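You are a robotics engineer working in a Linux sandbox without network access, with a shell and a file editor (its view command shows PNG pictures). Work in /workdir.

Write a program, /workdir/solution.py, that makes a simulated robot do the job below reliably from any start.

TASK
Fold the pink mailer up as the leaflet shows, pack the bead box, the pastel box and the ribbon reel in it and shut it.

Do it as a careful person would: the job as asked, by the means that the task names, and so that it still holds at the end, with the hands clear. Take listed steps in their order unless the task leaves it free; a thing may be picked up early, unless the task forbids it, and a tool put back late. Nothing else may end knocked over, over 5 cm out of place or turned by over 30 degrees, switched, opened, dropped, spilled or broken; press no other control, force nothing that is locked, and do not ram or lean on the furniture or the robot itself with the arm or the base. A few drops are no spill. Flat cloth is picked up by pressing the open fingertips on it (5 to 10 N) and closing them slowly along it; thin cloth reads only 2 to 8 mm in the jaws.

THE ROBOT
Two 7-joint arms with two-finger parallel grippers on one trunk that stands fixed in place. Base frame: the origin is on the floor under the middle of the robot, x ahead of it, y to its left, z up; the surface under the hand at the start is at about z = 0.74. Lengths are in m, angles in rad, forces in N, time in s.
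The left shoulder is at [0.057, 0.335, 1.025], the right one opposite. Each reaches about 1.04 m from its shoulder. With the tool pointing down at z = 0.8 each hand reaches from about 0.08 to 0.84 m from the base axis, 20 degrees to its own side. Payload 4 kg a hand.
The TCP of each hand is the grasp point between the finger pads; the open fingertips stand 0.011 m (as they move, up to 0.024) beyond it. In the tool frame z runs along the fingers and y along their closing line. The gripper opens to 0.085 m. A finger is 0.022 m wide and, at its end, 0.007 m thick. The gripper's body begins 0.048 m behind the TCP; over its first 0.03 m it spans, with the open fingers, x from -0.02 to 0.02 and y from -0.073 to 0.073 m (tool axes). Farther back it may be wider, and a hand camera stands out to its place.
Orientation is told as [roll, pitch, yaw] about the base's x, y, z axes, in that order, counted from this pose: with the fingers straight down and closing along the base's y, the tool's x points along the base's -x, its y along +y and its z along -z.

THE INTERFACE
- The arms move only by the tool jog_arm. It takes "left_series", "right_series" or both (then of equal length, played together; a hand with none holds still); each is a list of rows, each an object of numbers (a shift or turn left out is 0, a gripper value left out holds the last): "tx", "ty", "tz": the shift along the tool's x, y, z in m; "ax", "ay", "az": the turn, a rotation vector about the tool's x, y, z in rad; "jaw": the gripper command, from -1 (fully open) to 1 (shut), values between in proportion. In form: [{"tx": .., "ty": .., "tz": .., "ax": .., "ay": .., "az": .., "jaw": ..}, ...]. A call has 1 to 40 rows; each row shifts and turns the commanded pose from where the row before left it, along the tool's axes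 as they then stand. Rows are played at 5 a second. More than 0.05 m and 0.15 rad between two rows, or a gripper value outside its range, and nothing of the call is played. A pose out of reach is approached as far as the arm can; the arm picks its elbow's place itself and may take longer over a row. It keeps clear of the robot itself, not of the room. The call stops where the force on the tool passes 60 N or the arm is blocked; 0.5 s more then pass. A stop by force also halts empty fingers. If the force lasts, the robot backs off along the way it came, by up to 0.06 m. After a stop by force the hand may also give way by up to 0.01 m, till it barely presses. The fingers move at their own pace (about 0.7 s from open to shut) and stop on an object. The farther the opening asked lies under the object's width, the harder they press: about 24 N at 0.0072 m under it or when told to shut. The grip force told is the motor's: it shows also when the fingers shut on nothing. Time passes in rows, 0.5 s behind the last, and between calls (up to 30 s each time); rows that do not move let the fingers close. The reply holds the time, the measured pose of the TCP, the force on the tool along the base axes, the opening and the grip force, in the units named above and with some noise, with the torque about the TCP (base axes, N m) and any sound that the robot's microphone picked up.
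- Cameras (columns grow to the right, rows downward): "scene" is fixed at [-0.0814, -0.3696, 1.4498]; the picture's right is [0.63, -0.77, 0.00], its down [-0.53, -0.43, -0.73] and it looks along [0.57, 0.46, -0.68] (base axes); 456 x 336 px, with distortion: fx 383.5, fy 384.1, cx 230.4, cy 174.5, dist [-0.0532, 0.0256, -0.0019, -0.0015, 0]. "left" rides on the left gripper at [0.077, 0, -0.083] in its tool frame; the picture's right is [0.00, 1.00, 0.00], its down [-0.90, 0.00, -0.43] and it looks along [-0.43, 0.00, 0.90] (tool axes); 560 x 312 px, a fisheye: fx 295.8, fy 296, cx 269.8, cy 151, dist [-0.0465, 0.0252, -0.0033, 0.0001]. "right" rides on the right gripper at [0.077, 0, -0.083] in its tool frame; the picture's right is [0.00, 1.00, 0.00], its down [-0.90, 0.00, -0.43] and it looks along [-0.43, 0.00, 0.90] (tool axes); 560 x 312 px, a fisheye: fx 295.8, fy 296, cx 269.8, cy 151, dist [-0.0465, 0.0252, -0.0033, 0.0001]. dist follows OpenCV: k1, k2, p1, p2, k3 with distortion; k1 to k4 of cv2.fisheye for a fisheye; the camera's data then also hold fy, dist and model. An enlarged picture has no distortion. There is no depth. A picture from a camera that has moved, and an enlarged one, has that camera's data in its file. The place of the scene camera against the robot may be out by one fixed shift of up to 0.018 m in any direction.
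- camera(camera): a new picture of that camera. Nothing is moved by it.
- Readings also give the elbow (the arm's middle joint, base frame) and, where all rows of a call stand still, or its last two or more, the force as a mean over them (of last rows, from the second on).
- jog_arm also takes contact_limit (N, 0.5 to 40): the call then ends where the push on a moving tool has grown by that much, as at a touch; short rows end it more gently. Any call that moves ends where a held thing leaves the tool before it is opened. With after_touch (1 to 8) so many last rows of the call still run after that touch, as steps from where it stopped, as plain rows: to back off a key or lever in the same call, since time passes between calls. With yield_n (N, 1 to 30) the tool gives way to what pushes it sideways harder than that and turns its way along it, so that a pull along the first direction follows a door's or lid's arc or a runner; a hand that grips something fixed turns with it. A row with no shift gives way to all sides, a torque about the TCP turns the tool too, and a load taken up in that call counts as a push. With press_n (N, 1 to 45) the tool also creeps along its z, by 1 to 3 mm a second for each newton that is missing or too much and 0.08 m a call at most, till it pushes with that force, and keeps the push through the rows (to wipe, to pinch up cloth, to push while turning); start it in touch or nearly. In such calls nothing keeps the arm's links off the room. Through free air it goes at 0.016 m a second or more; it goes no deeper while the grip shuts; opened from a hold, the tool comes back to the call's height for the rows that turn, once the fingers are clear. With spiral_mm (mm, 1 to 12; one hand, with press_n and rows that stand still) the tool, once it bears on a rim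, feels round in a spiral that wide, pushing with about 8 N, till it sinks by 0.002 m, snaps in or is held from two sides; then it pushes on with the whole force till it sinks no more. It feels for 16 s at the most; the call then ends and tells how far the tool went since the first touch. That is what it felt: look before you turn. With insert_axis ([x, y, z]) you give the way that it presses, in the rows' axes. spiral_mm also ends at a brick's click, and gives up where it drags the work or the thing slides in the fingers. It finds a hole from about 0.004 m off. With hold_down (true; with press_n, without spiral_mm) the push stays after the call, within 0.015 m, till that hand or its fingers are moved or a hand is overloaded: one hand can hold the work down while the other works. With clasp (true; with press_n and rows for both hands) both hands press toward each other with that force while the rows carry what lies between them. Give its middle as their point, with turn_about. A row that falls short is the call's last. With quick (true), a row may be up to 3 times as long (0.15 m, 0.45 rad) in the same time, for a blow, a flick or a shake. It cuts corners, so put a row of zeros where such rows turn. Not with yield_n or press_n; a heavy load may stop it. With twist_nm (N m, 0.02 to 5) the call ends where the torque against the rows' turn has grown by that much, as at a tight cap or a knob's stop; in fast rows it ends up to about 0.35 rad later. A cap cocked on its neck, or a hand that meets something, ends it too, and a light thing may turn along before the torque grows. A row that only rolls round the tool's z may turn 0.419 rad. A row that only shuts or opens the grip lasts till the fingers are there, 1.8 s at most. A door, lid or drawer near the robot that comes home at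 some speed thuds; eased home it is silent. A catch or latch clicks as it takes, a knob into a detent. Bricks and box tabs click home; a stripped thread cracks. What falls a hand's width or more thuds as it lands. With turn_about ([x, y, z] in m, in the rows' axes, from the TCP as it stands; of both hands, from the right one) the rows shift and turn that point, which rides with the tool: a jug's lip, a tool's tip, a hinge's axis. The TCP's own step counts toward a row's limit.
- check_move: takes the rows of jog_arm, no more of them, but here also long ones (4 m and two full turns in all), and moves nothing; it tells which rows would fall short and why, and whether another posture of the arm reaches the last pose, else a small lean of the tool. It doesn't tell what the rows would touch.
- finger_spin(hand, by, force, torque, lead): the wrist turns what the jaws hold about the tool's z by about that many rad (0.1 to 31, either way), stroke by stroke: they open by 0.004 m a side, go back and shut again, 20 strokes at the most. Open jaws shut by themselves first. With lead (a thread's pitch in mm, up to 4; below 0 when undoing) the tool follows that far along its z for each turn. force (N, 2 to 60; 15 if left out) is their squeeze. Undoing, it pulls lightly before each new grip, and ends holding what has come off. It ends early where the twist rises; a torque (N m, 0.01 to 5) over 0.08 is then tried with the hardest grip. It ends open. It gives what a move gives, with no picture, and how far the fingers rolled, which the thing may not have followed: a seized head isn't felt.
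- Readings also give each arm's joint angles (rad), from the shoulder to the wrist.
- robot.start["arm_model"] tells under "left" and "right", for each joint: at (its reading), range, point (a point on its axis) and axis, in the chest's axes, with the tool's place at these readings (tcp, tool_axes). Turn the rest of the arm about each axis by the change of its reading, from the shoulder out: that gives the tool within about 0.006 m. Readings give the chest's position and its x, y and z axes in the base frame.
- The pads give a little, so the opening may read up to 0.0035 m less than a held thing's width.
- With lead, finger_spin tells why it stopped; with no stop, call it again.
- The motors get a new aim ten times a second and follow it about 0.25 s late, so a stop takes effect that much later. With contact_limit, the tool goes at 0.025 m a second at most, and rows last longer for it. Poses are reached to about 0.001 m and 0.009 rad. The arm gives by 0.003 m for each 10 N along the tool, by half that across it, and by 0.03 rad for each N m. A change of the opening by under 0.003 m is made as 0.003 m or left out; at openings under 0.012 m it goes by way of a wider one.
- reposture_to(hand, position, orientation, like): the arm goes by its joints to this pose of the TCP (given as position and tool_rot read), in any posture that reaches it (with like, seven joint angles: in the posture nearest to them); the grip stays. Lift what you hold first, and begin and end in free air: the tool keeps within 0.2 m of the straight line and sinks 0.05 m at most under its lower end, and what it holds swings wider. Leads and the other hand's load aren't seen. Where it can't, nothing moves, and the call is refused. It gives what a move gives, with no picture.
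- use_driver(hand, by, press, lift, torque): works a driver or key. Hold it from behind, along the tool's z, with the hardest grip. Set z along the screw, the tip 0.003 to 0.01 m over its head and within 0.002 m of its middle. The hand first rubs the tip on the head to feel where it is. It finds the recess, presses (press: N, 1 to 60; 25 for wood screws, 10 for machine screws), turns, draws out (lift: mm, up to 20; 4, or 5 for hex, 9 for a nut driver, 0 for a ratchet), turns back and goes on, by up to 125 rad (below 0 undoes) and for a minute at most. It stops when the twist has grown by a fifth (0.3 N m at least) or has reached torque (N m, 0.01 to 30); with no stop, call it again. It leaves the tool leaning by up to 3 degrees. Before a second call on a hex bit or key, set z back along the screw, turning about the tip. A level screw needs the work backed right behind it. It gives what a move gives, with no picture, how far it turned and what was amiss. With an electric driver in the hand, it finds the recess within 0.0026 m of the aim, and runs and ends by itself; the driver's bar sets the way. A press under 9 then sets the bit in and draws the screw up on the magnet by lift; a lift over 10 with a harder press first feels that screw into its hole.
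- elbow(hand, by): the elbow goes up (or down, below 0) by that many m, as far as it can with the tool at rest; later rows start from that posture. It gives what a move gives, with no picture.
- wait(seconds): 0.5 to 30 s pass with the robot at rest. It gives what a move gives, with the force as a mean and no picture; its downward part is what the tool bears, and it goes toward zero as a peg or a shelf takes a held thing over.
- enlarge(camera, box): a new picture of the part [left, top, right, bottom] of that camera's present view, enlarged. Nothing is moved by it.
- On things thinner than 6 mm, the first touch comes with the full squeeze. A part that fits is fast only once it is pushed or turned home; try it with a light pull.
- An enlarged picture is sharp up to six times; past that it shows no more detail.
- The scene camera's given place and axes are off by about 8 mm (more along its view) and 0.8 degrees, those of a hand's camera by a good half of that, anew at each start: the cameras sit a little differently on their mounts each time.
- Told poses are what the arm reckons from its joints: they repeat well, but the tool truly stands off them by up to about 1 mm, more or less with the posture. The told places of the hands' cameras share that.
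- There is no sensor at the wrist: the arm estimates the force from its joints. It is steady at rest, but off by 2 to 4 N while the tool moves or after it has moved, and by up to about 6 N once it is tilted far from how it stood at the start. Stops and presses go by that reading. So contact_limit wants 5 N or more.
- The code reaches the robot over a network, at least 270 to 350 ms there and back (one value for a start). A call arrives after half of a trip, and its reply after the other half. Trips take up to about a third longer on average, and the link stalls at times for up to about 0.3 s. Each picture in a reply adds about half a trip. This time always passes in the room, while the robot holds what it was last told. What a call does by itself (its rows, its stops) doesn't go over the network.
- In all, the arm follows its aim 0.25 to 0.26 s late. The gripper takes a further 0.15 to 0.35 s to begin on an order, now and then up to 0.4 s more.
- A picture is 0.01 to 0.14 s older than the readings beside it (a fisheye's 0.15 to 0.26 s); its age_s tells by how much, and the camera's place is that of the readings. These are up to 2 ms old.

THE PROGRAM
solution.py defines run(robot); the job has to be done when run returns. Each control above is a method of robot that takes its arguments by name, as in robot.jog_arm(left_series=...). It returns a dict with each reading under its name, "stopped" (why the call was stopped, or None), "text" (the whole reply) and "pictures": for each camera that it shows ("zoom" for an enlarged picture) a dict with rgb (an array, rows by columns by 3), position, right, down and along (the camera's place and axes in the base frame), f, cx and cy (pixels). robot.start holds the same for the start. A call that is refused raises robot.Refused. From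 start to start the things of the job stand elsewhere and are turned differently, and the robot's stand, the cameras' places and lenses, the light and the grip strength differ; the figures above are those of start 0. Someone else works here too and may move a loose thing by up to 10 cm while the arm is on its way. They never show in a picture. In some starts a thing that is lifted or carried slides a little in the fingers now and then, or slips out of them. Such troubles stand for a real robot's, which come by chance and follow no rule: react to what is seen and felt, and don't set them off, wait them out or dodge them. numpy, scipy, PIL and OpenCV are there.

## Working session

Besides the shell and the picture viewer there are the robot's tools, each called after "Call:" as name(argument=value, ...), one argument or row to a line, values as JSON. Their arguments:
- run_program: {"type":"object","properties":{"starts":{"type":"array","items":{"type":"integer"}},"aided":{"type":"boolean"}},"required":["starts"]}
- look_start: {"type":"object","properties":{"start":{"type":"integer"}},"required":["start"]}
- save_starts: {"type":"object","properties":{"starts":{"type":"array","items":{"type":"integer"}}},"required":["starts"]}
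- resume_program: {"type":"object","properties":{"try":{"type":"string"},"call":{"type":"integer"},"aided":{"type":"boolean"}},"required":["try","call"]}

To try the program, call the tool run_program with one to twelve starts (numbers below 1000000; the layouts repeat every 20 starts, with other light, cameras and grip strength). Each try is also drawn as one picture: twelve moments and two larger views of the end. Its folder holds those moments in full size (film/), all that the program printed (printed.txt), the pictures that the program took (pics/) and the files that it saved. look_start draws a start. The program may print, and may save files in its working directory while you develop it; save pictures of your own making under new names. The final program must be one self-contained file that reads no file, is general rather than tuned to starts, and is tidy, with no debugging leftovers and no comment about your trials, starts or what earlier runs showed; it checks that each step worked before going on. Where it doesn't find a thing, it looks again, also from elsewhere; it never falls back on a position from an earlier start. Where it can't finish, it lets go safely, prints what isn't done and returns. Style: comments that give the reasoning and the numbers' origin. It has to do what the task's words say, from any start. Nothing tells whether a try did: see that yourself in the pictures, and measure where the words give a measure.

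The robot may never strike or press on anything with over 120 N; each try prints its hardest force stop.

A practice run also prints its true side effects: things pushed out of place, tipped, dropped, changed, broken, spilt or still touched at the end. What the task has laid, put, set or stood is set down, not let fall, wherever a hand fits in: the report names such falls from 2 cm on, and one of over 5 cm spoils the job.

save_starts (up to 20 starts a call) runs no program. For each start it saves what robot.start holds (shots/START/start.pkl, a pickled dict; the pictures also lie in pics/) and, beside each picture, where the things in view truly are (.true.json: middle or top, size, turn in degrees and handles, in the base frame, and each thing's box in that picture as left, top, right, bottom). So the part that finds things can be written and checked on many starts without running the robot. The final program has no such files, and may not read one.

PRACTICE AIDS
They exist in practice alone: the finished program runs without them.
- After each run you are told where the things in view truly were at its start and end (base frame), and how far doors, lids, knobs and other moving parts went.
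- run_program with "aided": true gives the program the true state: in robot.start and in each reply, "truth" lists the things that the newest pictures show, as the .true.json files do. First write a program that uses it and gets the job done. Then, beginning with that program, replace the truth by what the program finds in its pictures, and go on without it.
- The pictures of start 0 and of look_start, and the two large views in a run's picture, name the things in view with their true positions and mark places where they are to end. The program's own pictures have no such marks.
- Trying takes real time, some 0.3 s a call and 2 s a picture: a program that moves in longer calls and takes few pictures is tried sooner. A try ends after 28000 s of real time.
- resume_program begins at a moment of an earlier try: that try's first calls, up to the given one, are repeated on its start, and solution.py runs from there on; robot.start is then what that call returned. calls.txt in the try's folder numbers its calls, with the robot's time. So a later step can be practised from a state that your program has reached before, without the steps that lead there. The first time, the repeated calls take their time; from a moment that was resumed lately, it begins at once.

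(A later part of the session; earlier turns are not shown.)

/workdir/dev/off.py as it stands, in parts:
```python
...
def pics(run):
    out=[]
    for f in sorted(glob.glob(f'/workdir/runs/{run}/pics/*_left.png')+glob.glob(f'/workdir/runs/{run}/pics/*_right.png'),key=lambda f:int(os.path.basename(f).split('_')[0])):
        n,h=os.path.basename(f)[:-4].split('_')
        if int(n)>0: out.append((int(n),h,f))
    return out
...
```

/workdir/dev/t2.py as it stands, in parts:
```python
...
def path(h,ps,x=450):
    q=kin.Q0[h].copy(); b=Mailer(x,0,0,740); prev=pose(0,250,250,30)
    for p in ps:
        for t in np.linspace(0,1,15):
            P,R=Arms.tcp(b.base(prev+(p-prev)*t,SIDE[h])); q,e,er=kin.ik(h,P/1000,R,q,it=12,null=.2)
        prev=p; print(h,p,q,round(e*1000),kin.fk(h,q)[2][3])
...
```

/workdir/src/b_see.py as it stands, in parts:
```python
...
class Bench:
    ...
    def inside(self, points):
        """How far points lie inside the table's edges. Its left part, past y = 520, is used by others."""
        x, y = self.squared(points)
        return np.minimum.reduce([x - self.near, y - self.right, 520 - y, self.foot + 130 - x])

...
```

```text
truly, at the start (base frame, m): pink mailer middle [0.395, 0.078, 0.741], turned -73.0 degrees; bead box middle [0.291, -0.147, 0.749], turned -56.0 degrees; pink mailer inside top [0.399, 0.08, 0.743], turned -73.0 degrees; pastel box middle [0.413, 0.37, 0.748], turned -97.0 degrees; ribbon reel middle [0.409, -0.231, 0.749], turned 136.0 degrees; pink mailer right inner wall middle [0.453, -0.107, 0.741], turned to 0.0 degrees (shut 90.0, open 0.0); pink mailer right wall top middle [0.442, -0.074, 0.741], turned to 0.0 degrees (shut 90.0, open 0.0); pink mailer right outer wall middle [0.432, -0.041, 0.741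], turned to -0.0 degrees (shut 90.0, open 0.0); pink mailer right back ear middle [0.514, -0.006, 0.741], turned to 0.0 degrees (shut 90.0, open 0.0); pink mailer right lid wing middle [0.598, 0.031, 0.741], turned to 0.0 degrees (shut 90.0, open 0.0); pink mailer right front ear middle [0.344, -0.059, 0.741], turned to -0.0 degrees (shut 90.0, open 0.0); pink mailer left back ear middle [0.445, 0.216, 0.741], turned to 0.0 degrees (shut 90.0, open 0.0); pink mailer left outer wall middle [0.358, 0.198, 0.741], turned to -0.0 degrees (shut 90.0, open 0.0); pink mailer left wall top middle [0.347, 0.231, 0.741], turned to 0.0 degrees (shut 90.0, open 0.0); pink mailer back wall middle [0.481, 0.105, 0.741], turned to -0.0 degrees (shut 90.0, open 0.0); pink mailer left inner wall middle [0.337, 0.264, 0.741], turned to 0.0 degrees (shut 90.0, open 0.0)
truly, at the end (base frame, m): pink mailer right wall top middle [0.458, -0.086, 0.804], turned to 92.3 degrees (shut 90.0, open 0.0); pink mailer left wall top middle [0.462, 0.095, 0.804], turned to 92.4 degrees (shut 90.0, open 0.0); pink mailer right outer wall middle [0.458, -0.089, 0.773], turned to 89.6 degrees (shut 90.0, open 0.0); pink mailer left outer wall middle [0.462, 0.098, 0.773], turned to 89.6 degrees (shut 90.0, open 0.0); pink mailer left front ear middle [0.429, 0.095, 0.772], turned to 89.5 degrees (shut 90.0, open 0.0); pink mailer right lid wing middle [0.459, -0.075, 0.78], turned to 95.2 degrees (shut 90.0, open 0.0); pink mailer right inner wall middle [0.458, -0.082, 0.773], turned to 87.1 degrees (shut 90.0, open 0.0); pink mailer left inner wall middle [0.462, 0.091, 0.773], turned to 87.0 degrees (shut 90.0, open 0.0); pink mailer lid middle [0.46, 0.005, 0.803], turned to 90.3 degrees (shut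 90.0, open 0.0); pink mailer tuck flap middle [0.404, 0.006, 0.774], turned to 89.4 degrees (shut 90.0, open 0.0); pink mailer front wall middle [0.401, 0.006, 0.773], turned to 89.2 degrees (shut 90.0, open 0.0); pink mailer back wall middle [0.518, 0.003, 0.773], turned to 91.1 degrees (shut 90.0, open 0.0); owl wing middle [0.488, -0.515, 0.745], turned -76.0 degrees; owl beak middle [0.596, -0.531, 0.745], turned -55.0 degrees; mailer leaflet middle [0.787, 0.02, 0.873], turned -90.0 degrees; owl belly middle [0.448, -0.615, 0.745], turned -114.0 degrees
truly, parts that move: pink mailer right inner wall turns from 90 (shut) to 0 (open) degrees: 0 at the start, 0 to 109.3 on the way, 87.1 at the end; pink mailer right wall top turns from 90 (shut) to 0 (open) degrees: 0 at the start, 0 to 99.1 on the way, 92.3 at the end; pink mailer right outer wall turns from 90 (shut) to 0 (open) degrees: -0 at the start, -0.1 to 90.4 on the way, 89.6 at the end; pink mailer right back ear turns from 90 (shut) to 0 (open) degrees: 0 at the start, -37 to 155.8 on the way, 89.5 at the end; pink mailer right lid wing turns from 90 (shut) to 0 (open) degrees: 0 at the start, 0 to 161.7 on the way, 95.2 at the end; pink mailer right front ear turns from 90 (shut) to 0 (open) degrees: -0 at the start, -5.8 to 164.9 on the way, 89.5 at the end; pink mailer left back ear turns from 90 (shut) to 0 (open) degrees: 0 at the start, -37 to 157.4 on the way, 89.5 at the end; pink mailer left outer wall turns from 90 (shut) to 0 (open) degrees: -0 at the start, -0 to 90.4 on the way, 89.6 at the end
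The mailer is folded, packed and shut.

start 461: the program ran to its end; ended at 905 s after 419 calls; force stops 0; side effects: none; picture: runs/056_start461/film.png
truly, at the start (base frame, m): pink mailer middle [0.341, 0.018, 0.741], turned -92.0 degrees; bead box middle [0.488, -0.244, 0.749], turned -156.0 degrees; pink mailer inside top [0.345, 0.018, 0.743], turned -92.0 degrees; pastel box middle [0.445, 0.274, 0.748], turned -97.0 degrees; ribbon reel middle [0.58, -0.181, 0.749], turned 131.0 degrees; pink mailer left lid wing middle [0.524, 0.118, 0.741], turned to 0.0 degrees (shut 90.0, open 0.0); pink mailer left back ear middle [0.434, 0.132, 0.741], turned to 0.0 degrees (shut 90.0, open 0.0); pink mailer lid middle [0.521, 0.013, 0.741], turned to -0.0 degrees (shut 90.0, open 0.0); pink mailer back wall middle [0.432, 0.015, 0.741], turned to -0.0 degrees (shut 90.0, open 0.0); pink mailer tuck flap middle [0.606, 0.011, 0.741], turned to -0.0 degrees (shut 90.0, open 0.0); pink mailer left outer wall middle [0.345, 0.143, 0.741], turned to -0.0 degrees (shut 90.0, open 0.0); pink mailer left wall top middle [0.346, 0.178, 0.741], turned to 0.0 degrees (shut 90.0, open 0.0); pink mailer left inner wall middle [0.347, 0.212, 0.741], turned to 0.0 degrees (shut 90.0, open 0.0); pink mailer right lid wing middle [0.519, -0.092, 0.741], turned to 0.0 degrees (shut 90.0, open 0.0); pink mailer right back ear middle [0.427, -0.101, 0.741], turned to 0.0 degrees (shut 90.0, open 0.0); pink mailer right inner wall middle [0.336, -0.176, 0.741], turned to 0.0 degrees (shut 90.0, open 0.0)
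truly, at the end (base frame, m): pink mailer right wall top middle [0.476, -0.062, 0.804], turned to 92.1 degrees (shut 90.0, open 0.0); pink mailer left wall top middle [0.47, 0.118, 0.804], turned to 92.9 degrees (shut 90.0, open 0.0); pink mailer right outer wall middle [0.476, -0.065, 0.773], turned to 89.6 degrees (shut 90.0, open 0.0); pink mailer left outer wall middle [0.47, 0.122, 0.773], turned to 89.6 degrees (shut 90.0, open 0.0); pink mailer right inner wall middle [0.476, -0.058, 0.773], turned to 87.3 degrees (shut 90.0, open 0.0); pink mailer right lid wing middle [0.476, -0.051, 0.779], turned to 96.3 degrees (shut 90.0, open 0.0); pink mailer left front ear middle [0.437, 0.117, 0.772], turned to 89.5 degrees (shut 90.0, open 0.0); pink mailer left inner wall middle [0.471, 0.114, 0.773], turned to 86.4 degrees (shut 90.0, open 0.0); pink mailer lid middle [0.473, 0.028, 0.802], turned to 91.2 degrees (shut 90.0, open 0.0); pink mailer front wall middle [0.414, 0.026, 0.773], turned to 89.2 degrees (shut 90.0, open 0.0); pink mailer tuck flap middle [0.417, 0.026, 0.772], turned to 88.4 degrees (shut 90.0, open 0.0); pink mailer back wall middle [0.531, 0.03, 0.773], turned to 91.1 degrees (shut 90.0, open 0.0); owl wing middle [0.538, -0.465, 0.745], turned -76.0 degrees; owl beak middle [0.646, -0.481, 0.745], turned -55.0 degrees; owl belly middle [0.498, -0.565, 0.745], turned -114.0 degrees; mailer leaflet middle [0.827, 0.044, 0.873], turned -89.0 degrees
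truly, parts that move: pink mailer left lid wing turns from 90 (shut) to 0 (open) degrees: 0 at the start, 0 to 162.2 on the way, 95.3 at the end; pink mailer left back ear turns from 90 (shut) to 0 (open) degrees: 0 at the start, -41.7 to 158.8 on the way, 89.5 at the end; pink mailer lid turns from 90 (shut) to 0 (open) degrees: -0 at the start, -3.5 to 91.2 on the way, 91.2 at the end; pink mailer back wall turns from 90 (shut) to 0 (open) degrees: -0 at the start, -0 to 151.8 on the way, 91.1 at the end; pink mailer tuck flap turns from 90 (shut) to 0 (open) degrees: -0 at the start, -0 to 108 on the way, 88.4 at the end; pink mailer left outer wall turns from 90 (shut) to 0 (open) degrees: -0 at the start, -0 to 90.4 on the way, 89.6 at the end; pink mailer left wall top turns from 90 (shut) to 0 (open) degrees: 0 at the start, 0 to 99.7 on the way, 92.9 at the end; pink mailer left inner wall turns from 90 (shut) to 0 (open) degrees: 0 at the start, 0 to 109.6 on the way, 86.4 at the end
Trouble with the front wall: the bead box is not square between the fingers.
The mailer is folded, packed and shut.

start 462: the program ran to its end; ended at 795 s after 369 calls; force stops 0; side effects: none; picture: runs/056_start462/film.png
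truly, at the start (base frame, m): pink mailer middle [0.412, -0.026, 0.741], turned -113.0 degrees; bead box middle [0.517, -0.326, 0.749], turned 83.0 degrees; pink mailer inside top [0.416, -0.028, 0.743], turned -113.0 degrees; pastel box middle [0.51, 0.293, 0.748], turned 12.0 degrees; ribbon reel middle [0.436, -0.28, 0.749], turned -162.0 degrees; pink mailer left inner wall middle [0.486, 0.153, 0.741], turned to 0.0 degrees (shut 90.0, open 0.0); pink mailer left wall top middle [0.473, 0.121, 0.741], turned to 0.0 degrees (shut 90.0, open 0.0); pink mailer left outer wall middle [0.46, 0.089, 0.741], turned to -0.0 degrees (shut 90.0, open 0.0); pink mailer left back ear middle [0.539, 0.047, 0.741], turned to 0.0 degrees (shut 90.0, open 0.0); pink mailer left front ear middle [0.374, 0.115, 0.741], turned to -0.0 degrees (shut 90.0, open 0.0); pink mailer right lid wing middle [0.538, -0.193, 0.741], turned to 0.0 degrees (shut 90.0, open 0.0); pink mailer right back ear middle [0.45, -0.168, 0.741], turned to 0.0 degrees (shut 90.0, open 0.0); pink mailer left lid wing middle [0.619, 0.002, 0.741], turned to 0.0 degrees (shut 90.0, open 0.0); pink mailer right inner wall middle [0.337, -0.206, 0.741], turned to 0.0 degrees (shut 90.0, open 0.0); pink mailer right wall top middle [0.351, -0.174, 0.741], turned to 0.0 degrees (shut 90.0, open 0.0); pink mailer right outer wall middle [0.364, -0.142, 0.741], turned to -0.0 degrees (shut 90.0, open 0.0)
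truly, at the end (base frame, m): pink mailer right wall top middle [0.46, -0.095, 0.804], turned to 92.1 degrees (shut 90.0, open 0.0); pink mailer left wall top middle [0.457, 0.085, 0.804], turned to 92.7 degrees (shut 90.0, open 0.0); pink mailer right outer wall middle [0.46, -0.099, 0.773], turned to 89.6 degrees (shut 90.0, open 0.0); pink mailer left outer wall middle [0.457, 0.088, 0.773], turned to 89.6 degrees (shut 90.0, open 0.0); pink mailer left front ear middle [0.424, 0.085, 0.772], turned to 89.5 degrees (shut 90.0, open 0.0); pink mailer right inner wall middle [0.46, -0.091, 0.773], turned to 87.2 degrees (shut 90.0, open 0.0); pink mailer right lid wing middle [0.46, -0.085, 0.779], turned to 96.2 degrees (shut 90.0, open 0.0); pink mailer left inner wall middle [0.457, 0.081, 0.773], turned to 86.7 degrees (shut 90.0, open 0.0); pink mailer left lid wing middle [0.458, 0.074, 0.779], turned to 97.2 degrees (shut 90.0, open 0.0); pink mailer lid middle [0.459, -0.005, 0.802], turned to 91.1 degrees (shut 90.0, open 0.0); pink mailer front wall middle [0.399, -0.006, 0.773], turned to 89.2 degrees (shut 90.0, open 0.0); pink mailer tuck flap middle [0.402, -0.006, 0.772], turned to 88.5 degrees (shut 90.0, open 0.0); pink mailer back wall middle [0.517, -0.004, 0.773], turned to 91.2 degrees (shut 90.0, open 0.0); owl wing middle [0.538, -0.515, 0.745], turned -76.0 degrees; owl beak middle [0.646, -0.531, 0.745], turned -55.0 degrees; owl belly middle [0.498, -0.615, 0.745], turned -114.0 degrees
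truly, parts that move: pink mailer left inner wall turns from 90 (shut) to 0 (open) degrees: 0 at the start, 0 to 109.6 on the way, 86.7 at the end; pink mailer left wall top turns from 90 (shut) to 0 (open) degrees: 0 at the start, 0 to 99.6 on the way, 92.7 at the end; pink mailer left outer wall turns from 90 (shut) to 0 (open) degrees: -0 at the start, -0 to 90.4 on the way, 89.6 at the end; pink mailer left back ear turns from 90 (shut) to 0 (open) degrees: 0 at the start, -50.6 to 159 on the way, 89.5 at the end; pink mailer left front ear turns from 90 (shut) to 0 (open) degrees: -0 at the start, -9.4 to 164.7 on the way, 89.5 at the end; pink mailer right lid wing turns from 90 (shut) to 0 (open) degrees: 0 at the start, 0 to 163.2 on the way, 96.2 at the end; pink mailer right back ear turns from 90 (shut) to 0 (open) degrees: 0 at the start, -50.6 to 159.2 on the way, 89.5 at the end; pink mailer left lid wing turns from 90 (shut) to 0 (open) degrees: 0 at the start, 0 to 165.2 on the way, 97.2 at the end
Trouble with packing the pastel box: the left hand has lost its hold.
The mailer is folded, packed and shut.

start 463: the program ran to its end; ended at 888 s after 406 calls; force stops 0; side effects: none; picture: runs/056_start463/film.png
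truly, at the start (base frame, m): pink mailer middle [0.367, -0.047, 0.741], turned -91.0 degrees; bead box middle [0.429, -0.339, 0.749], turned -127.0 degrees; pink mailer inside top [0.371, -0.047, 0.743], turned -91.0 degrees; pastel box middle [0.508, 0.242, 0.748], turned 124.0 degrees; ribbon reel middle [0.54, -0.253, 0.749], turned -97.0 degrees; pink mailer right inner wall middle [0.363, -0.241, 0.741], turned to 0.0 degrees (shut 90.0, open 0.0); pink mailer left back ear middle [0.458, 0.067, 0.741], turned to 0.0 degrees (shut 90.0, open 0.0); pink mailer left wall top middle [0.37, 0.113, 0.741], turned to 0.0 degrees (shut 90.0, open 0.0); pink mailer left inner wall middle [0.371, 0.147, 0.741], turned to 0.0 degrees (shut 90.0, open 0.0); pink mailer left outer wall middle [0.369, 0.078, 0.741], turned to -0.0 degrees (shut 90.0, open 0.0); pink mailer right wall top middle [0.364, -0.207, 0.741], turned to 0.0 degrees (shut 90.0, open 0.0); pink mailer right back ear middle [0.454, -0.165, 0.741], turned to 0.0 degrees (shut 90.0, open 0.0); owl wing middle [0.488, -0.565, 0.745], turned -76.0 degrees; pink mailer right lid wing middle [0.545, -0.156, 0.741], turned to 0.0 degrees (shut 90.0, open 0.0); pink mailer left lid wing middle [0.549, 0.055, 0.741], turned to 0.0 degrees (shut 90.0, open 0.0); pink mailer right outer wall middle [0.365, -0.172, 0.741], turned to -0.0 degrees (shut 90.0, open 0.0)
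truly, at the end (base frame, m): pink mailer right wall top middle [0.464, -0.085, 0.804], turned to 92.1 degrees (shut 90.0, open 0.0); pink mailer left wall top middle [0.462, 0.095, 0.804], turned to 92.9 degrees (shut 90.0, open 0.0); pink mailer left outer wall middle [0.462, 0.098, 0.773], turned to 89.6 degrees (shut 90.0, open 0.0); pink mailer right outer wall middle [0.464, -0.089, 0.773], turned to 89.6 degrees (shut 90.0, open 0.0); pink mailer left front ear middle [0.429, 0.095, 0.772], turned to 89.5 degrees (shut 90.0, open 0.0); pink mailer right inner wall middle [0.464, -0.082, 0.773], turned to 87.3 degrees (shut 90.0, open 0.0); pink mailer left inner wall middle [0.462, 0.091, 0.773], turned to 86.5 degrees (shut 90.0, open 0.0); pink mailer left lid wing middle [0.462, 0.084, 0.779], turned to 95.7 degrees (shut 90.0, open 0.0); pink mailer right lid wing middle [0.464, -0.074, 0.779], turned to 97.0 degrees (shut 90.0, open 0.0); pink mailer lid middle [0.463, 0.005, 0.802], turned to 91.2 degrees (shut 90.0, open 0.0); pink mailer front wall middle [0.403, 0.004, 0.773], turned to 89.2 degrees (shut 90.0, open 0.0); pink mailer tuck flap middle [0.406, 0.004, 0.772], turned to 88.4 degrees (shut 90.0, open 0.0); pink mailer back wall middle [0.521, 0.005, 0.773], turned to 91.1 degrees (shut 90.0, open 0.0); mailer leaflet middle [0.777, -0.053, 0.873], turned -92.0 degrees; teal t-shirt middle [0.434, 0.611, 0.763], its own corners (two of the hem, then the upper outer ends) [[0.353, 0.569, 0.742], [0.436, 0.531, 0.755], [0.51, 0.541, 0.751], [0.373, 0.7, 0.741]], the middle of its top edge [0.545, 0.608, 0.754], 24% lying open; owl beak middle [0.596, -0.581, 0.745], turned -55.0 degrees
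truly, parts that move: pink mailer right inner wall turns from 90 (shut) to 0 (open) degrees: 0 at the start, 0 to 109.8 on the way, 87.3 at the end; pink mailer left back ear turns from 90 (shut) to 0 (open) degrees: 0 at the start, -49 to 158.8 on the way, 89.5 at the end; pink mailer left wall top turns from 90 (shut) to 0 (open) degrees: 0 at the start, 0 to 99.6 on the way, 92.9 at the end; pink mailer left inner wall turns from 90 (shut) to 0 (open) degrees: 0 at the start, 0 to 109.7 on the way, 86.5 at the end; pink mailer left outer wall turns from 90 (shut) to 0 (open) degrees: -0 at the start, -0 to 90.4 on the way, 89.6 at the end; pink mailer right wall top turns from 90 (shut) to 0 (open) degrees: 0 at the start, 0 to 99 on the way, 92.1 at the end; pink mailer right back ear turns from 90 (shut) to 0 (open) degrees: 0 at the start, -49 to 156.5 on the way, 89.5 at the end; pink mailer right lid wing turns from 90 (shut) to 0 (open) degrees: 0 at the start, 0 to 164.7 on the way, 97 at the end
The mailer is folded, packed and shut.
```

```bash
cd /workdir; cat > dev/t39.py <<'E'
# tiles the last look into the open box of each try of a run
import sys; sys.path.insert(0,'/workdir/dev')
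from off import *
from PIL import ImageDraw
runs=sorted(os.path.basename(r) for r in glob.glob('/workdir/runs/%s_*'%sys.argv[1])); k=int(sys.argv[2]) if len(sys.argv)>2 else 3
W=Image.new('RGB',(4*320,3*260))
for i,r in enumerate(runs):
    n,h,f=pics(r)[-k]; im=Image.open(f).convert('RGB').crop((170,0,392,180)).resize((320,260),Image.LANCZOS)
    ImageDraw.Draw(im).text((3,245),'%s #%d'%(r[-3:],n),fill=(255,255,0)); W.paste(im,(320*(i%4),260*(i//4)))
W.save('/workdir/dev/inside.png')
E
python3 dev/t39.py 056 3
```

```text
(no output)
```

View /workdir/dev/inside.png

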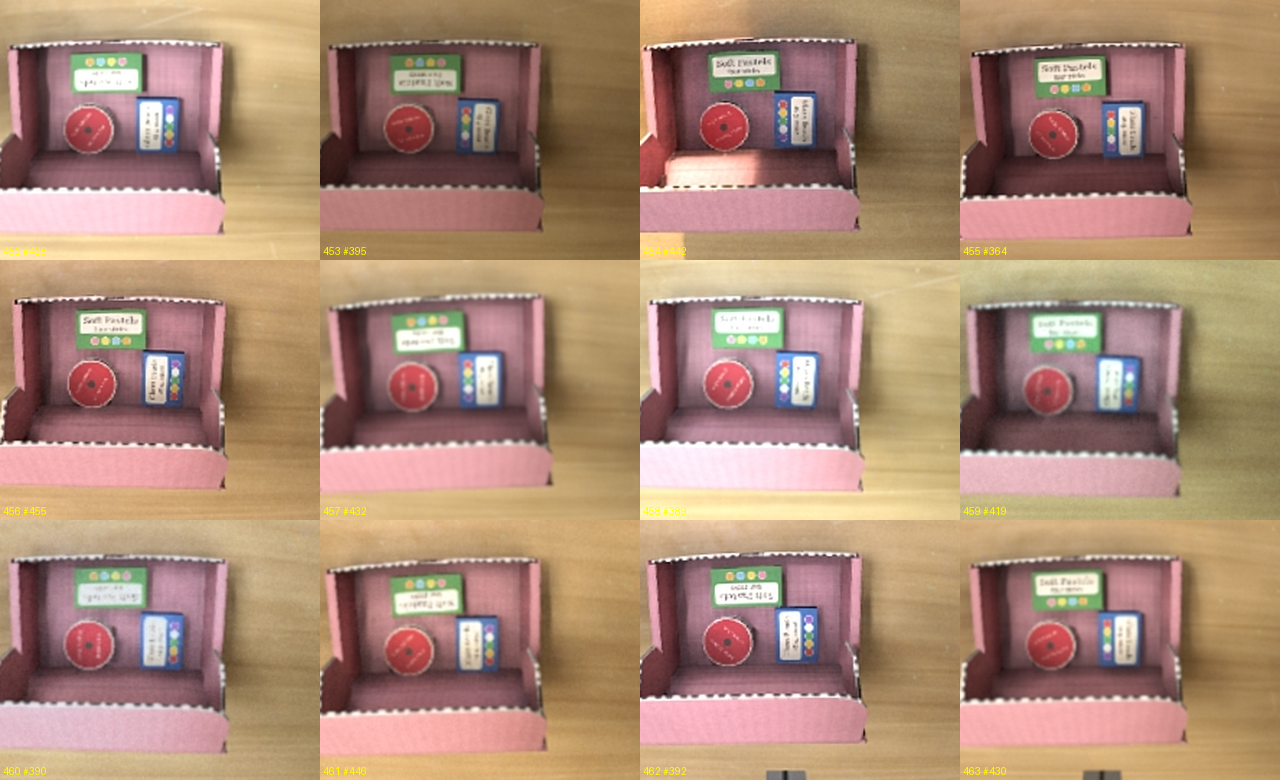

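```bash
cd /workdir; for r in 039 051 053 054; do python3 dev/t39.py $r 3; cp dev/inside.png dev/inside_$r.png; done; python3 - <<'E'
from PIL import Image
W=Image.new('RGB',(1600,976))
for i,r in enumerate(('039','051','053','054')):
    W.paste(Image.open('/workdir/dev/inside_%s.png'%r).resize((800,488),Image.LANCZOS),(800*(i%2),488*(i//2)))
W.save('/workdir/dev/inside_all.png')
E
cmp solution.py dev/final_v5.py && echo same
```

```text
same
```

View /workdir/dev/inside_all.png

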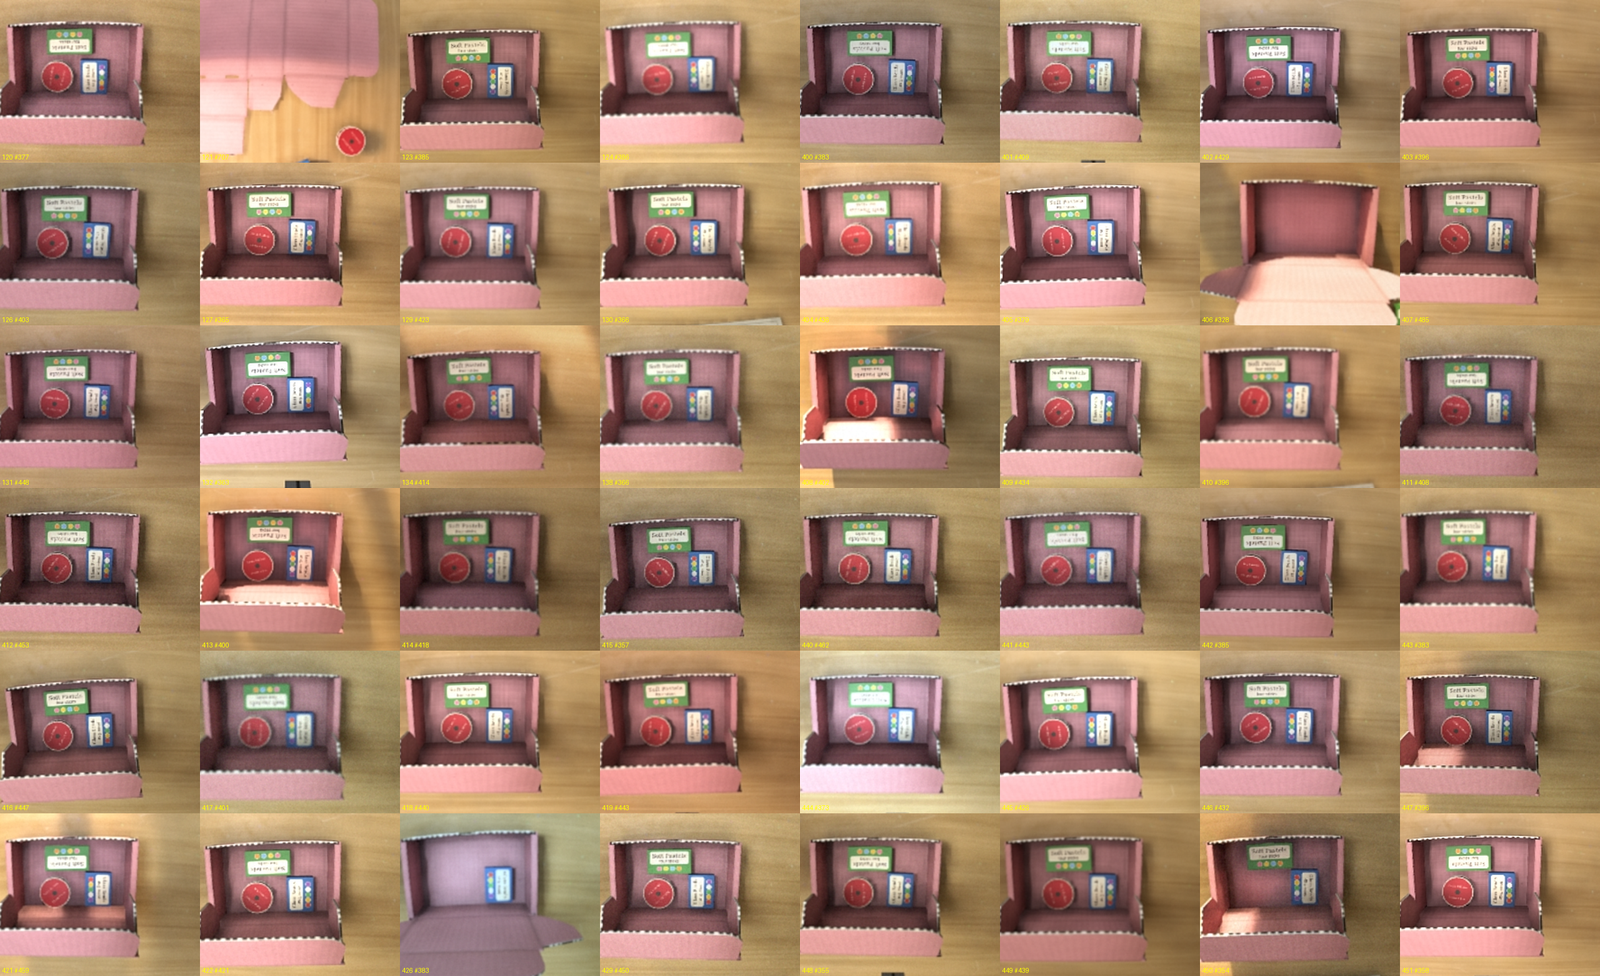

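Call:
run_program(
  starts=[464,465,466,467,468,469,470,471,484,487,489,490],
)

```text
start 464: the program ran to its end; ended at 781 s after 360 calls; force stops 0; side effects: none; picture: runs/057_start464/film.png
truly, at the start (base frame, m): pink mailer middle [0.444, -0.015, 0.741], turned -67.0 degrees; bead box middle [0.739, -0.185, 0.749], turned -23.0 degrees; pink mailer inside top [0.448, -0.014, 0.743], turned -67.0 degrees; pastel box middle [0.543, 0.345, 0.748], turned -25.0 degrees; ribbon reel middle [0.619, -0.251, 0.749], turned 66.0 degrees; pink mailer right front ear middle [0.408, -0.157, 0.741], turned to -0.0 degrees (shut 90.0, open 0.0); pink mailer left back ear middle [0.48, 0.127, 0.741], turned to 0.0 degrees (shut 90.0, open 0.0); pink mailer left wall top middle [0.381, 0.131, 0.741], turned to 0.0 degrees (shut 90.0, open 0.0); pink mailer left outer wall middle [0.395, 0.099, 0.741], turned to -0.0 degrees (shut 90.0, open 0.0); pink mailer right outer wall middle [0.494, -0.13, 0.741], turned to -0.0 degrees (shut 90.0, open 0.0); pink mailer left inner wall middle [0.367, 0.163, 0.741], turned to 0.0 degrees (shut 90.0, open 0.0); pink mailer right wall top middle [0.508, -0.162, 0.741], turned to 0.0 degrees (shut 90.0, open 0.0); pink mailer right inner wall middle [0.521, -0.194, 0.741], turned to 0.0 degrees (shut 90.0, open 0.0); pink mailer left lid wing middle [0.568, 0.153, 0.741], turned to 0.0 degrees (shut 90.0, open 0.0); pink mailer front wall middle [0.361, -0.051, 0.741], turned to 0.0 degrees (shut 90.0, open 0.0); pink mailer left front ear middle [0.316, 0.056, 0.741], turned to -0.0 degrees (shut 90.0, open 0.0)
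truly, at the end (base frame, m): pink mailer right wall top middle [0.48, -0.085, 0.804], turned to 92.2 degrees (shut 90.0, open 0.0); pink mailer left wall top middle [0.484, 0.095, 0.804], turned to 92.5 degrees (shut 90.0, open 0.0); pink mailer right outer wall middle [0.48, -0.089, 0.773], turned to 89.6 degrees (shut 90.0, open 0.0); pink mailer left outer wall middle [0.484, 0.098, 0.773], turned to 89.6 degrees (shut 90.0, open 0.0); pink mailer left front ear middle [0.451, 0.096, 0.772], turned to 89.5 degrees (shut 90.0, open 0.0); pink mailer right inner wall middle [0.48, -0.082, 0.773], turned to 87.1 degrees (shut 90.0, open 0.0); pink mailer right lid wing middle [0.481, -0.075, 0.779], turned to 95.9 degrees (shut 90.0, open 0.0); pink mailer left inner wall middle [0.484, 0.091, 0.773], turned to 86.8 degrees (shut 90.0, open 0.0); pink mailer lid middle [0.483, 0.005, 0.802], turned to 91.2 degrees (shut 90.0, open 0.0); pink mailer front wall middle [0.423, 0.006, 0.773], turned to 89.3 degrees (shut 90.0, open 0.0); pink mailer tuck flap middle [0.426, 0.006, 0.772], turned to 88.4 degrees (shut 90.0, open 0.0); pink mailer back wall middle [0.541, 0.004, 0.773], turned to 91.1 degrees (shut 90.0, open 0.0); owl wing middle [0.588, -0.465, 0.745], turned -76.0 degrees; owl beak middle [0.696, -0.481, 0.745], turned -55.0 degrees; owl belly middle [0.548, -0.565, 0.745], turned -114.0 degrees
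truly, parts that move: pink mailer right front ear turns from 90 (shut) to 0 (open) degrees: -0 at the start, -6.9 to 163.7 on the way, 89.5 at the end; pink mailer left back ear turns from 90 (shut) to 0 (open) degrees: 0 at the start, -49.6 to 159.3 on the way, 89.5 at the end; pink mailer left wall top turns from 90 (shut) to 0 (open) degrees: 0 at the start, -0.1 to 99.7 on the way, 92.5 at the end; pink mailer left outer wall turns from 90 (shut) to 0 (open) degrees: -0 at the start, -0 to 90.4 on the way, 89.6 at the end; pink mailer right outer wall turns from 90 (shut) to 0 (open) degrees: -0 at the start, -0.1 to 90.4 on the way, 89.6 at the end; pink mailer left inner wall turns from 90 (shut) to 0 (open) degrees: 0 at the start, 0 to 109.9 on the way, 86.8 at the end; pink mailer right wall top turns from 90 (shut) to 0 (open) degrees: 0 at the start, 0 to 98.7 on the way, 92.2 at the end; pink mailer right inner wall turns from 90 (shut) to 0 (open) degrees: 0 at the start, 0 to 110.2 on the way, 87.1 at the end
Trouble with packing the bead box: the bead box is not square between the fingers.
The mailer is folded, packed and shut.

start 465: the program ran to its end; ended at 938 s after 421 calls; force stops 0; side effects: none; picture: runs/057_start465/film.png
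truly, at the start (base frame, m): pink mailer middle [0.408, -0.083, 0.741], turned -93.0 degrees; bead box middle [0.591, -0.332, 0.749], turned -98.0 degrees; pink mailer inside top [0.412, -0.083, 0.743], turned -93.0 degrees; pastel box middle [0.553, 0.197, 0.748], turned -132.0 degrees; ribbon reel middle [0.49, -0.357, 0.749], turned 153.0 degrees; pink mailer right inner wall middle [0.396, -0.276, 0.741], turned to 0.0 degrees (shut 90.0, open 0.0); pink mailer right wall top middle [0.398, -0.242, 0.741], turned to 0.0 degrees (shut 90.0, open 0.0); pink mailer right back ear middle [0.49, -0.204, 0.741], turned to 0.0 degrees (shut 90.0, open 0.0); pink mailer left wall top middle [0.417, 0.077, 0.741], turned to 0.0 degrees (shut 90.0, open 0.0); pink mailer left outer wall middle [0.415, 0.042, 0.741], turned to -0.0 degrees (shut 90.0, open 0.0); pink mailer left inner wall middle [0.419, 0.111, 0.741], turned to 0.0 degrees (shut 90.0, open 0.0); pink mailer left back ear middle [0.503, 0.028, 0.741], turned to 0.0 degrees (shut 90.0, open 0.0); pink mailer right outer wall middle [0.4, -0.207, 0.741], turned to -0.0 degrees (shut 90.0, open 0.0); pink mailer right lid wing middle [0.581, -0.198, 0.741], turned to 0.0 degrees (shut 90.0, open 0.0); pink mailer left front ear middle [0.325, 0.039, 0.741], turned to -0.0 degrees (shut 90.0, open 0.0); owl wing middle [0.538, -0.615, 0.745], turned -76.0 degrees
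truly, at the end (base frame, m): pink mailer right wall top middle [0.467, -0.102, 0.804], turned to 92.3 degrees (shut 90.0, open 0.0); pink mailer left wall top middle [0.459, 0.079, 0.804], turned to 92.5 degrees (shut 90.0, open 0.0); pink mailer right outer wall middle [0.467, -0.105, 0.773], turned to 89.6 degrees (shut 90.0, open 0.0); pink mailer left outer wall middle [0.459, 0.082, 0.773], turned to 89.6 degrees (shut 90.0, open 0.0); pink mailer left front ear middle [0.426, 0.077, 0.772], turned to 89.5 degrees (shut 90.0, open 0.0); pink mailer right inner wall middle [0.467, -0.098, 0.773], turned to 87.1 degrees (shut 90.0, open 0.0); pink mailer right lid wing middle [0.467, -0.091, 0.779], turned to 96.1 degrees (shut 90.0, open 0.0); pink mailer left inner wall middle [0.46, 0.075, 0.773], turned to 86.8 degrees (shut 90.0, open 0.0); pink mailer left lid wing middle [0.46, 0.068, 0.779], turned to 95.8 degrees (shut 90.0, open 0.0); pink mailer lid middle [0.463, -0.012, 0.802], turned to 91.1 degrees (shut 90.0, open 0.0); pink mailer front wall middle [0.404, -0.014, 0.773], turned to 89.2 degrees (shut 90.0, open 0.0); pink mailer tuck flap middle [0.407, -0.014, 0.772], turned to 88.5 degrees (shut 90.0, open 0.0); pink mailer back wall middle [0.522, -0.009, 0.773], turned to 91.2 degrees (shut 90.0, open 0.0); teal t-shirt middle [0.484, 0.561, 0.763], its own corners (two of the hem, then the upper outer ends) [[0.403, 0.519, 0.742], [0.486, 0.481, 0.755], [0.56, 0.491, 0.751], [0.423, 0.65, 0.741]], the middle of its top edge [0.595, 0.558, 0.754], 24% lying open; mailer leaflet middle [0.831, -0.065, 0.873], turned -89.0 degrees
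truly, parts that move: pink mailer right inner wall turns from 90 (shut) to 0 (open) degrees: 0 at the start, 0 to 109.2 on the way, 87.1 at the end; pink mailer right wall top turns from 90 (shut) to 0 (open) degrees: 0 at the start, 0 to 99.2 on the way, 92.3 at the end; pink mailer right back ear turns from 90 (shut) to 0 (open) degrees: 0 at the start, -50.1 to 159.6 on the way, 89.5 at the end; pink mailer left wall top turns from 90 (shut) to 0 (open) degrees: 0 at the start, 0 to 99.7 on the way, 92.5 at the end; pink mailer left outer wall turns from 90 (shut) to 0 (open) degrees: -0 at the start, -0 to 90.4 on the way, 89.6 at the end; pink mailer left inner wall turns from 90 (shut) to 0 (open) degrees: 0 at the start, 0 to 110.7 on the way, 86.8 at the end; pink mailer left back ear turns from 90 (shut) to 0 (open) degrees: 0 at the start, -50.1 to 158.8 on the way, 89.5 at the end; pink mailer right outer wall turns from 90 (shut) to 0 (open) degrees: -0 at the start, -0.1 to 90.4 on the way, 89.6 at the end
Trouble with packing the pastel box: the pastel box is not square between the fingers.
The mailer is folded, packed and shut.

start 466: the program ran to its end; ended at 2535 s after 954 calls; force stops 0; side effects: none; picture: runs/057_start466/film.png
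truly, at the start (base frame, m): pink mailer middle [0.312, -0.087, 0.741], turned -97.0 degrees; bead box middle [0.577, -0.339, 0.749], turned -51.0 degrees; pink mailer inside top [0.316, -0.087, 0.743], turned -97.0 degrees; pastel box middle [0.614, 0.185, 0.748], turned 133.0 degrees; ribbon reel middle [0.435, -0.324, 0.749], turned -86.0 degrees; owl wing middle [0.488, -0.615, 0.745], turned -76.0 degrees; pink mailer left lid wing middle [0.504, -0.005, 0.741], turned to 0.0 degrees (shut 90.0, open 0.0); pink mailer right lid wing middle [0.477, -0.214, 0.741], turned to 0.0 degrees (shut 90.0, open 0.0); pink mailer left back ear middle [0.415, 0.017, 0.741], turned to 0.0 degrees (shut 90.0, open 0.0); pink mailer right back ear middle [0.386, -0.213, 0.741], turned to 0.0 degrees (shut 90.0, open 0.0); pink mailer right inner wall middle [0.287, -0.279, 0.741], turned to 0.0 degrees (shut 90.0, open 0.0); mailer leaflet middle [0.776, -0.094, 0.873], turned -88.0 degrees; pink mailer lid middle [0.49, -0.109, 0.741], turned to -0.0 degrees (shut 90.0, open 0.0); owl beak middle [0.596, -0.631, 0.745], turned -55.0 degrees; pink mailer tuck flap middle [0.574, -0.12, 0.741], turned to -0.0 degrees (shut 90.0, open 0.0); pink mailer right wall top middle [0.292, -0.245, 0.741], turned to 0.0 degrees (shut 90.0, open 0.0)
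truly, at the end (base frame, m): pink mailer middle [0.441, 0.188, 0.741], turned -48.0 degrees; bead box middle [0.577, -0.339, 0.749], turned -51.0 degrees; pink mailer inside top [0.444, 0.19, 0.743], turned -48.0 degrees; pastel box middle [0.618, 0.194, 0.748], turned 133.0 degrees; ribbon reel middle [0.435, -0.324, 0.749], turned -86.0 degrees; pink mailer tuck flap middle [0.485, 0.227, 0.947], turned to 0.5 degrees (shut 90.0, open 0.0); pink mailer lid middle [0.485, 0.227, 0.862], turned to -0.1 degrees (shut 90.0, open 0.0); pink mailer left lid wing middle [0.415, 0.306, 0.863], turned to -0.8 degrees (shut 90.0, open 0.0); pink mailer left inner wall middle [0.368, 0.27, 0.811], turned to 79.3 degrees (shut 90.0, open 0.0); pink mailer right lid wing middle [0.555, 0.148, 0.863], turned to 0.5 degrees (shut 90.0, open 0.0); pink mailer back wall middle [0.485, 0.227, 0.773], turned to 90.2 degrees (shut 90.0, open 0.0); pink mailer right wall top middle [0.501, 0.12, 0.804], turned to 91.8 degrees (shut 90.0, open 0.0); pink mailer front wall middle [0.397, 0.149, 0.773], turned to 90.3 degrees (shut 90.0, open 0.0); pink mailer left back ear middle [0.405, 0.278, 0.772], turned to 86.8 degrees (shut 90.0, open 0.0); pink mailer left front ear middle [0.356, 0.234, 0.772], turned to 86.8 degrees (shut 90.0, open 0.0); pink mailer left wall top middle [0.351, 0.289, 0.792], turned to 21.7 degrees (shut 90.0, open 0.0)
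truly, parts that move: pink mailer left lid wing turns from 90 (shut) to 0 (open) degrees: 0 at the start, -2 to 0 on the way, -0.8 at the end; pink mailer right lid wing turns from 90 (shut) to 0 (open) degrees: 0 at the start, 0 to 0.9 on the way, 0.5 at the end; pink mailer left back ear turns from 90 (shut) to 0 (open) degrees: 0 at the start, -49.7 to 157 on the way, 86.8 at the end; pink mailer right back ear turns from 90 (shut) to 0 (open) degrees: 0 at the start, -49.7 to 159.2 on the way, 89.5 at the end; pink mailer right inner wall turns from 90 (shut) to 0 (open) degrees: 0 at the start, 0 to 110.1 on the way, 87.6 at the end; pink mailer lid turns from 90 (shut) to 0 (open) degrees: -0 at the start, -1.2 to 9.9 on the way, -0.1 at the end; pink mailer tuck flap turns from 90 (shut) to 0 (open) degrees: -0 at the start, -0 to 1.2 on the way, 0.5 at the end; pink mailer right wall top turns from 90 (shut) to 0 (open) degrees: 0 at the start, 0 to 99.3 on the way, 91.8 at the end
Trouble with the left side wall: the mailer is not as it was left.
Trouble with the left side wall: the mailer is not as it was left.
Trouble with the left side wall: the mailer is not as it was left.
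Trouble with the left side wall: the mailer is not as it was left.
Trouble with the left side wall: row 1 steps farther than a row can; nothing moved.
Trouble with the left side wall: the mailer is not as it was left.
Trouble with the left side wall: the mailer is not as it was left.
Trouble with the left side wall: the mailer is not as it was left.
Trouble with the left side wall: the mailer is not as it was left.
Trouble with the left side wall: the mailer is not as it was left.
Trouble with the left side wall: the mailer is not as it was left.
Trouble with the left side wall: the mailer is not as it was left.
Trouble with the left side wall: the mailer is not as it was left.
Trouble with the left side wall: the mailer is not as it was left.
Trouble with the left side wall: the mailer is not as it was left.
Trouble with the left side wall: the mailer is not as it was left.
Trouble with the left side wall: the mailer is not as it was left.
Trouble with the left side wall: the mailer is not as it was left.
Giving up: there is no getting on with the left side wall.
Not done: the left side wall, packing the bead box, packing the pastel box, packing the ribbon reel, the tuck flap and left wing, the right wing, the lid.

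start 467: the program ran to its end; ended at 843 s after 388 calls; force stops 0; side effects: none; picture: runs/057_start467/film.png
truly, at the start (base frame, m): pink mailer middle [0.489, 0.045, 0.741], turned -100.0 degrees; bead box middle [0.467, -0.297, 0.749], turned 166.0 degrees; pink mailer inside top [0.493, 0.044, 0.743], turned -100.0 degrees; pastel box middle [0.672, 0.197, 0.748], turned -154.0 degrees; ribbon reel middle [0.592, -0.24, 0.749], turned 47.0 degrees; pink mailer left outer wall middle [0.51, 0.168, 0.741], turned to -0.0 degrees (shut 90.0, open 0.0); pink mailer left wall top middle [0.516, 0.202, 0.741], turned to 0.0 degrees (shut 90.0, open 0.0); pink mailer left inner wall middle [0.522, 0.236, 0.741], turned to 0.0 degrees (shut 90.0, open 0.0); pink mailer left back ear middle [0.596, 0.144, 0.741], turned to 0.0 degrees (shut 90.0, open 0.0); pink mailer left front ear middle [0.421, 0.174, 0.741], turned to -0.0 degrees (shut 90.0, open 0.0); pink mailer back wall middle [0.578, 0.029, 0.741], turned to -0.0 degrees (shut 90.0, open 0.0); pink mailer front wall middle [0.4, 0.06, 0.741], turned to 0.0 degrees (shut 90.0, open 0.0); pink mailer right inner wall middle [0.456, -0.147, 0.741], turned to 0.0 degrees (shut 90.0, open 0.0); pink mailer left lid wing middle [0.684, 0.118, 0.741], turned to 0.0 degrees (shut 90.0, open 0.0); pink mailer right wall top middle [0.462, -0.113, 0.741], turned to 0.0 degrees (shut 90.0, open 0.0); pink mailer right back ear middle [0.557, -0.085, 0.741], turned to 0.0 degrees (shut 90.0, open 0.0)
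truly, at the end (base frame, m): pink mailer right wall top middle [0.476, -0.086, 0.804], turned to 91.9 degrees (shut 90.0, open 0.0); pink mailer left wall top middle [0.482, 0.094, 0.804], turned to 92.7 degrees (shut 90.0, open 0.0); pink mailer right outer wall middle [0.476, -0.09, 0.773], turned to 89.6 degrees (shut 90.0, open 0.0); pink mailer left front ear middle [0.449, 0.095, 0.772], turned to 89.5 degrees (shut 90.0, open 0.0); pink mailer left outer wall middle [0.482, 0.097, 0.773], turned to 89.6 degrees (shut 90.0, open 0.0); pink mailer right inner wall middle [0.476, -0.082, 0.773], turned to 87.4 degrees (shut 90.0, open 0.0); pink mailer right lid wing middle [0.477, -0.075, 0.779], turned to 96.8 degrees (shut 90.0, open 0.0); pink mailer left inner wall middle [0.482, 0.09, 0.773], turned to 86.6 degrees (shut 90.0, open 0.0); pink mailer left lid wing middle [0.482, 0.084, 0.779], turned to 95.8 degrees (shut 90.0, open 0.0); pink mailer lid middle [0.479, 0.004, 0.802], turned to 91.2 degrees (shut 90.0, open 0.0); pink mailer front wall middle [0.419, 0.006, 0.773], turned to 89.3 degrees (shut 90.0, open 0.0); pink mailer tuck flap middle [0.423, 0.006, 0.772], turned to 88.4 degrees (shut 90.0, open 0.0); pink mailer back wall middle [0.537, 0.002, 0.773], turned to 91.1 degrees (shut 90.0, open 0.0); owl wing middle [0.638, -0.515, 0.745], turned -76.0 degrees
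truly, parts that move: pink mailer left outer wall turns from 90 (shut) to 0 (open) degrees: -0 at the start, -0 to 90.4 on the way, 89.6 at the end; pink mailer left wall top turns from 90 (shut) to 0 (open) degrees: 0 at the start, 0 to 99.6 on the way, 92.7 at the end; pink mailer left inner wall turns from 90 (shut) to 0 (open) degrees: 0 at the start, 0 to 110.9 on the way, 86.6 at the end; pink mailer left back ear turns from 90 (shut) to 0 (open) degrees: 0 at the start, -46.6 to 159.4 on the way, 89.5 at the end; pink mailer left front ear turns from 90 (shut) to 0 (open) degrees: -0 at the start, -7.3 to 165.8 on the way, 89.5 at the end; pink mailer back wall turns from 90 (shut) to 0 (open) degrees: -0 at the start, -0 to 153.1 on the way, 91.1 at the end; pink mailer front wall turns from 90 (shut) to 0 (open) degrees: 0 at the start, 0 to 138.4 on the way, 89.3 at the end; pink mailer right inner wall turns from 90 (shut) to 0 (open) degrees: 0 at the start, 0 to 109.9 on the way, 87.4 at the end
The mailer is folded, packed and shut.

start 468: the program ran to its end; ended at 812 s after 370 calls; force stops 0; side effects: none; picture: runs/057_start468/film.png
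truly, at the start (base frame, m): pink mailer middle [0.481, -0.072, 0.741], turned -60.0 degrees; bead box middle [0.507, -0.364, 0.749], turned 115.0 degrees; pink mailer inside top [0.484, -0.07, 0.743], turned -60.0 degrees; pastel box middle [0.692, 0.231, 0.748], turned -44.0 degrees; ribbon reel middle [0.629, -0.36, 0.749], turned -29.0 degrees; pink mailer left back ear middle [0.501, 0.073, 0.741], turned to 0.0 degrees (shut 90.0, open 0.0); pink mailer left lid wing middle [0.585, 0.109, 0.741], turned to 0.0 degrees (shut 90.0, open 0.0); pink mailer back wall middle [0.56, -0.027, 0.741], turned to -0.0 degrees (shut 90.0, open 0.0); pink mailer lid middle [0.637, 0.017, 0.741], turned to -0.0 degrees (shut 90.0, open 0.0); pink mailer left outer wall middle [0.419, 0.036, 0.741], turned to -0.0 degrees (shut 90.0, open 0.0); pink mailer left wall top middle [0.401, 0.067, 0.741], turned to 0.0 degrees (shut 90.0, open 0.0); pink mailer left inner wall middle [0.384, 0.096, 0.741], turned to 0.0 degrees (shut 90.0, open 0.0); pink mailer tuck flap middle [0.711, 0.059, 0.741], turned to -0.0 degrees (shut 90.0, open 0.0); pink mailer left front ear middle [0.346, -0.016, 0.741], turned to -0.0 degrees (shut 90.0, open 0.0); pink mailer right front ear middle [0.461, -0.217, 0.741], turned to -0.0 degrees (shut 90.0, open 0.0); pink mailer right lid wing middle [0.69, -0.074, 0.741], turned to 0.0 degrees (shut 90.0, open 0.0)
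truly, at the end (base frame, m): pink mailer left wall top middle [0.475, 0.089, 0.804], turned to 92.9 degrees (shut 90.0, open 0.0); pink mailer right wall top middle [0.479, -0.092, 0.804], turned to 90.7 degrees (shut 90.0, open 0.0); pink mailer left outer wall middle [0.475, 0.092, 0.773], turned to 89.6 degrees (shut 90.0, open 0.0); pink mailer right outer wall middle [0.479, -0.095, 0.773], turned to 89.6 degrees (shut 90.0, open 0.0); pink mailer left front ear middle [0.442, 0.088, 0.772], turned to 89.5 degrees (shut 90.0, open 0.0); pink mailer right lid wing middle [0.479, -0.082, 0.779], turned to 93.4 degrees (shut 90.0, open 0.0); pink mailer left inner wall middle [0.475, 0.085, 0.773], turned to 86.5 degrees (shut 90.0, open 0.0); pink mailer left lid wing middle [0.476, 0.078, 0.779], turned to 96.4 degrees (shut 90.0, open 0.0); pink mailer right inner wall middle [0.479, -0.088, 0.773], turned to 88.6 degrees (shut 90.0, open 0.0); pink mailer lid middle [0.477, -0.002, 0.802], turned to 91.0 degrees (shut 90.0, open 0.0); pink mailer tuck flap middle [0.421, -0.003, 0.772], turned to 88.6 degrees (shut 90.0, open 0.0); pink mailer front wall middle [0.418, -0.003, 0.773], turned to 89.3 degrees (shut 90.0, open 0.0); pink mailer back wall middle [0.535, 0.0, 0.773], turned to 91.0 degrees (shut 90.0, open 0.0); teal t-shirt middle [0.534, 0.561, 0.763], its own corners (two of the hem, then the upper outer ends) [[0.453, 0.519, 0.742], [0.536, 0.481, 0.755], [0.61, 0.491, 0.751], [0.473, 0.65, 0.741]], the middle of its top edge [0.645, 0.558, 0.754], 24% lying open; mailer leaflet middle [0.878, -0.172, 0.873], turned -91.0 degrees
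truly, parts that move: pink mailer left back ear turns from 90 (shut) to 0 (open) degrees: 0 at the start, -49.7 to 159.8 on the way, 89.5 at the end; pink mailer left lid wing turns from 90 (shut) to 0 (open) degrees: 0 at the start, 0 to 163.8 on the way, 96.4 at the end; pink mailer back wall turns from 90 (shut) to 0 (open) degrees: -0 at the start, -0 to 153.9 on the way, 91 at the end; pink mailer lid turns from 90 (shut) to 0 (open) degrees: -0 at the start, -3.4 to 91 on the way, 91 at the end; pink mailer left outer wall turns from 90 (shut) to 0 (open) degrees: -0 at the start, -0 to 90.4 on the way, 89.6 at the end; pink mailer left wall top turns from 90 (shut) to 0 (open) degrees: 0 at the start, 0 to 99.7 on the way, 92.9 at the end; pink mailer left inner wall turns from 90 (shut) to 0 (open) degrees: 0 at the start, 0 to 109.2 on the way, 86.5 at the end; pink mailer tuck flap turns from 90 (shut) to 0 (open) degrees: -0 at the start, -0.4 to 108.4 on the way, 88.6 at the end
Trouble with packing the bead box: the bead box is not square between the fingers.
The mailer is folded, packed and shut.

start 469: the program ran to its end; ended at 836 s after 384 calls; force stops 0; side effects: none; picture: runs/057_start469/film.png
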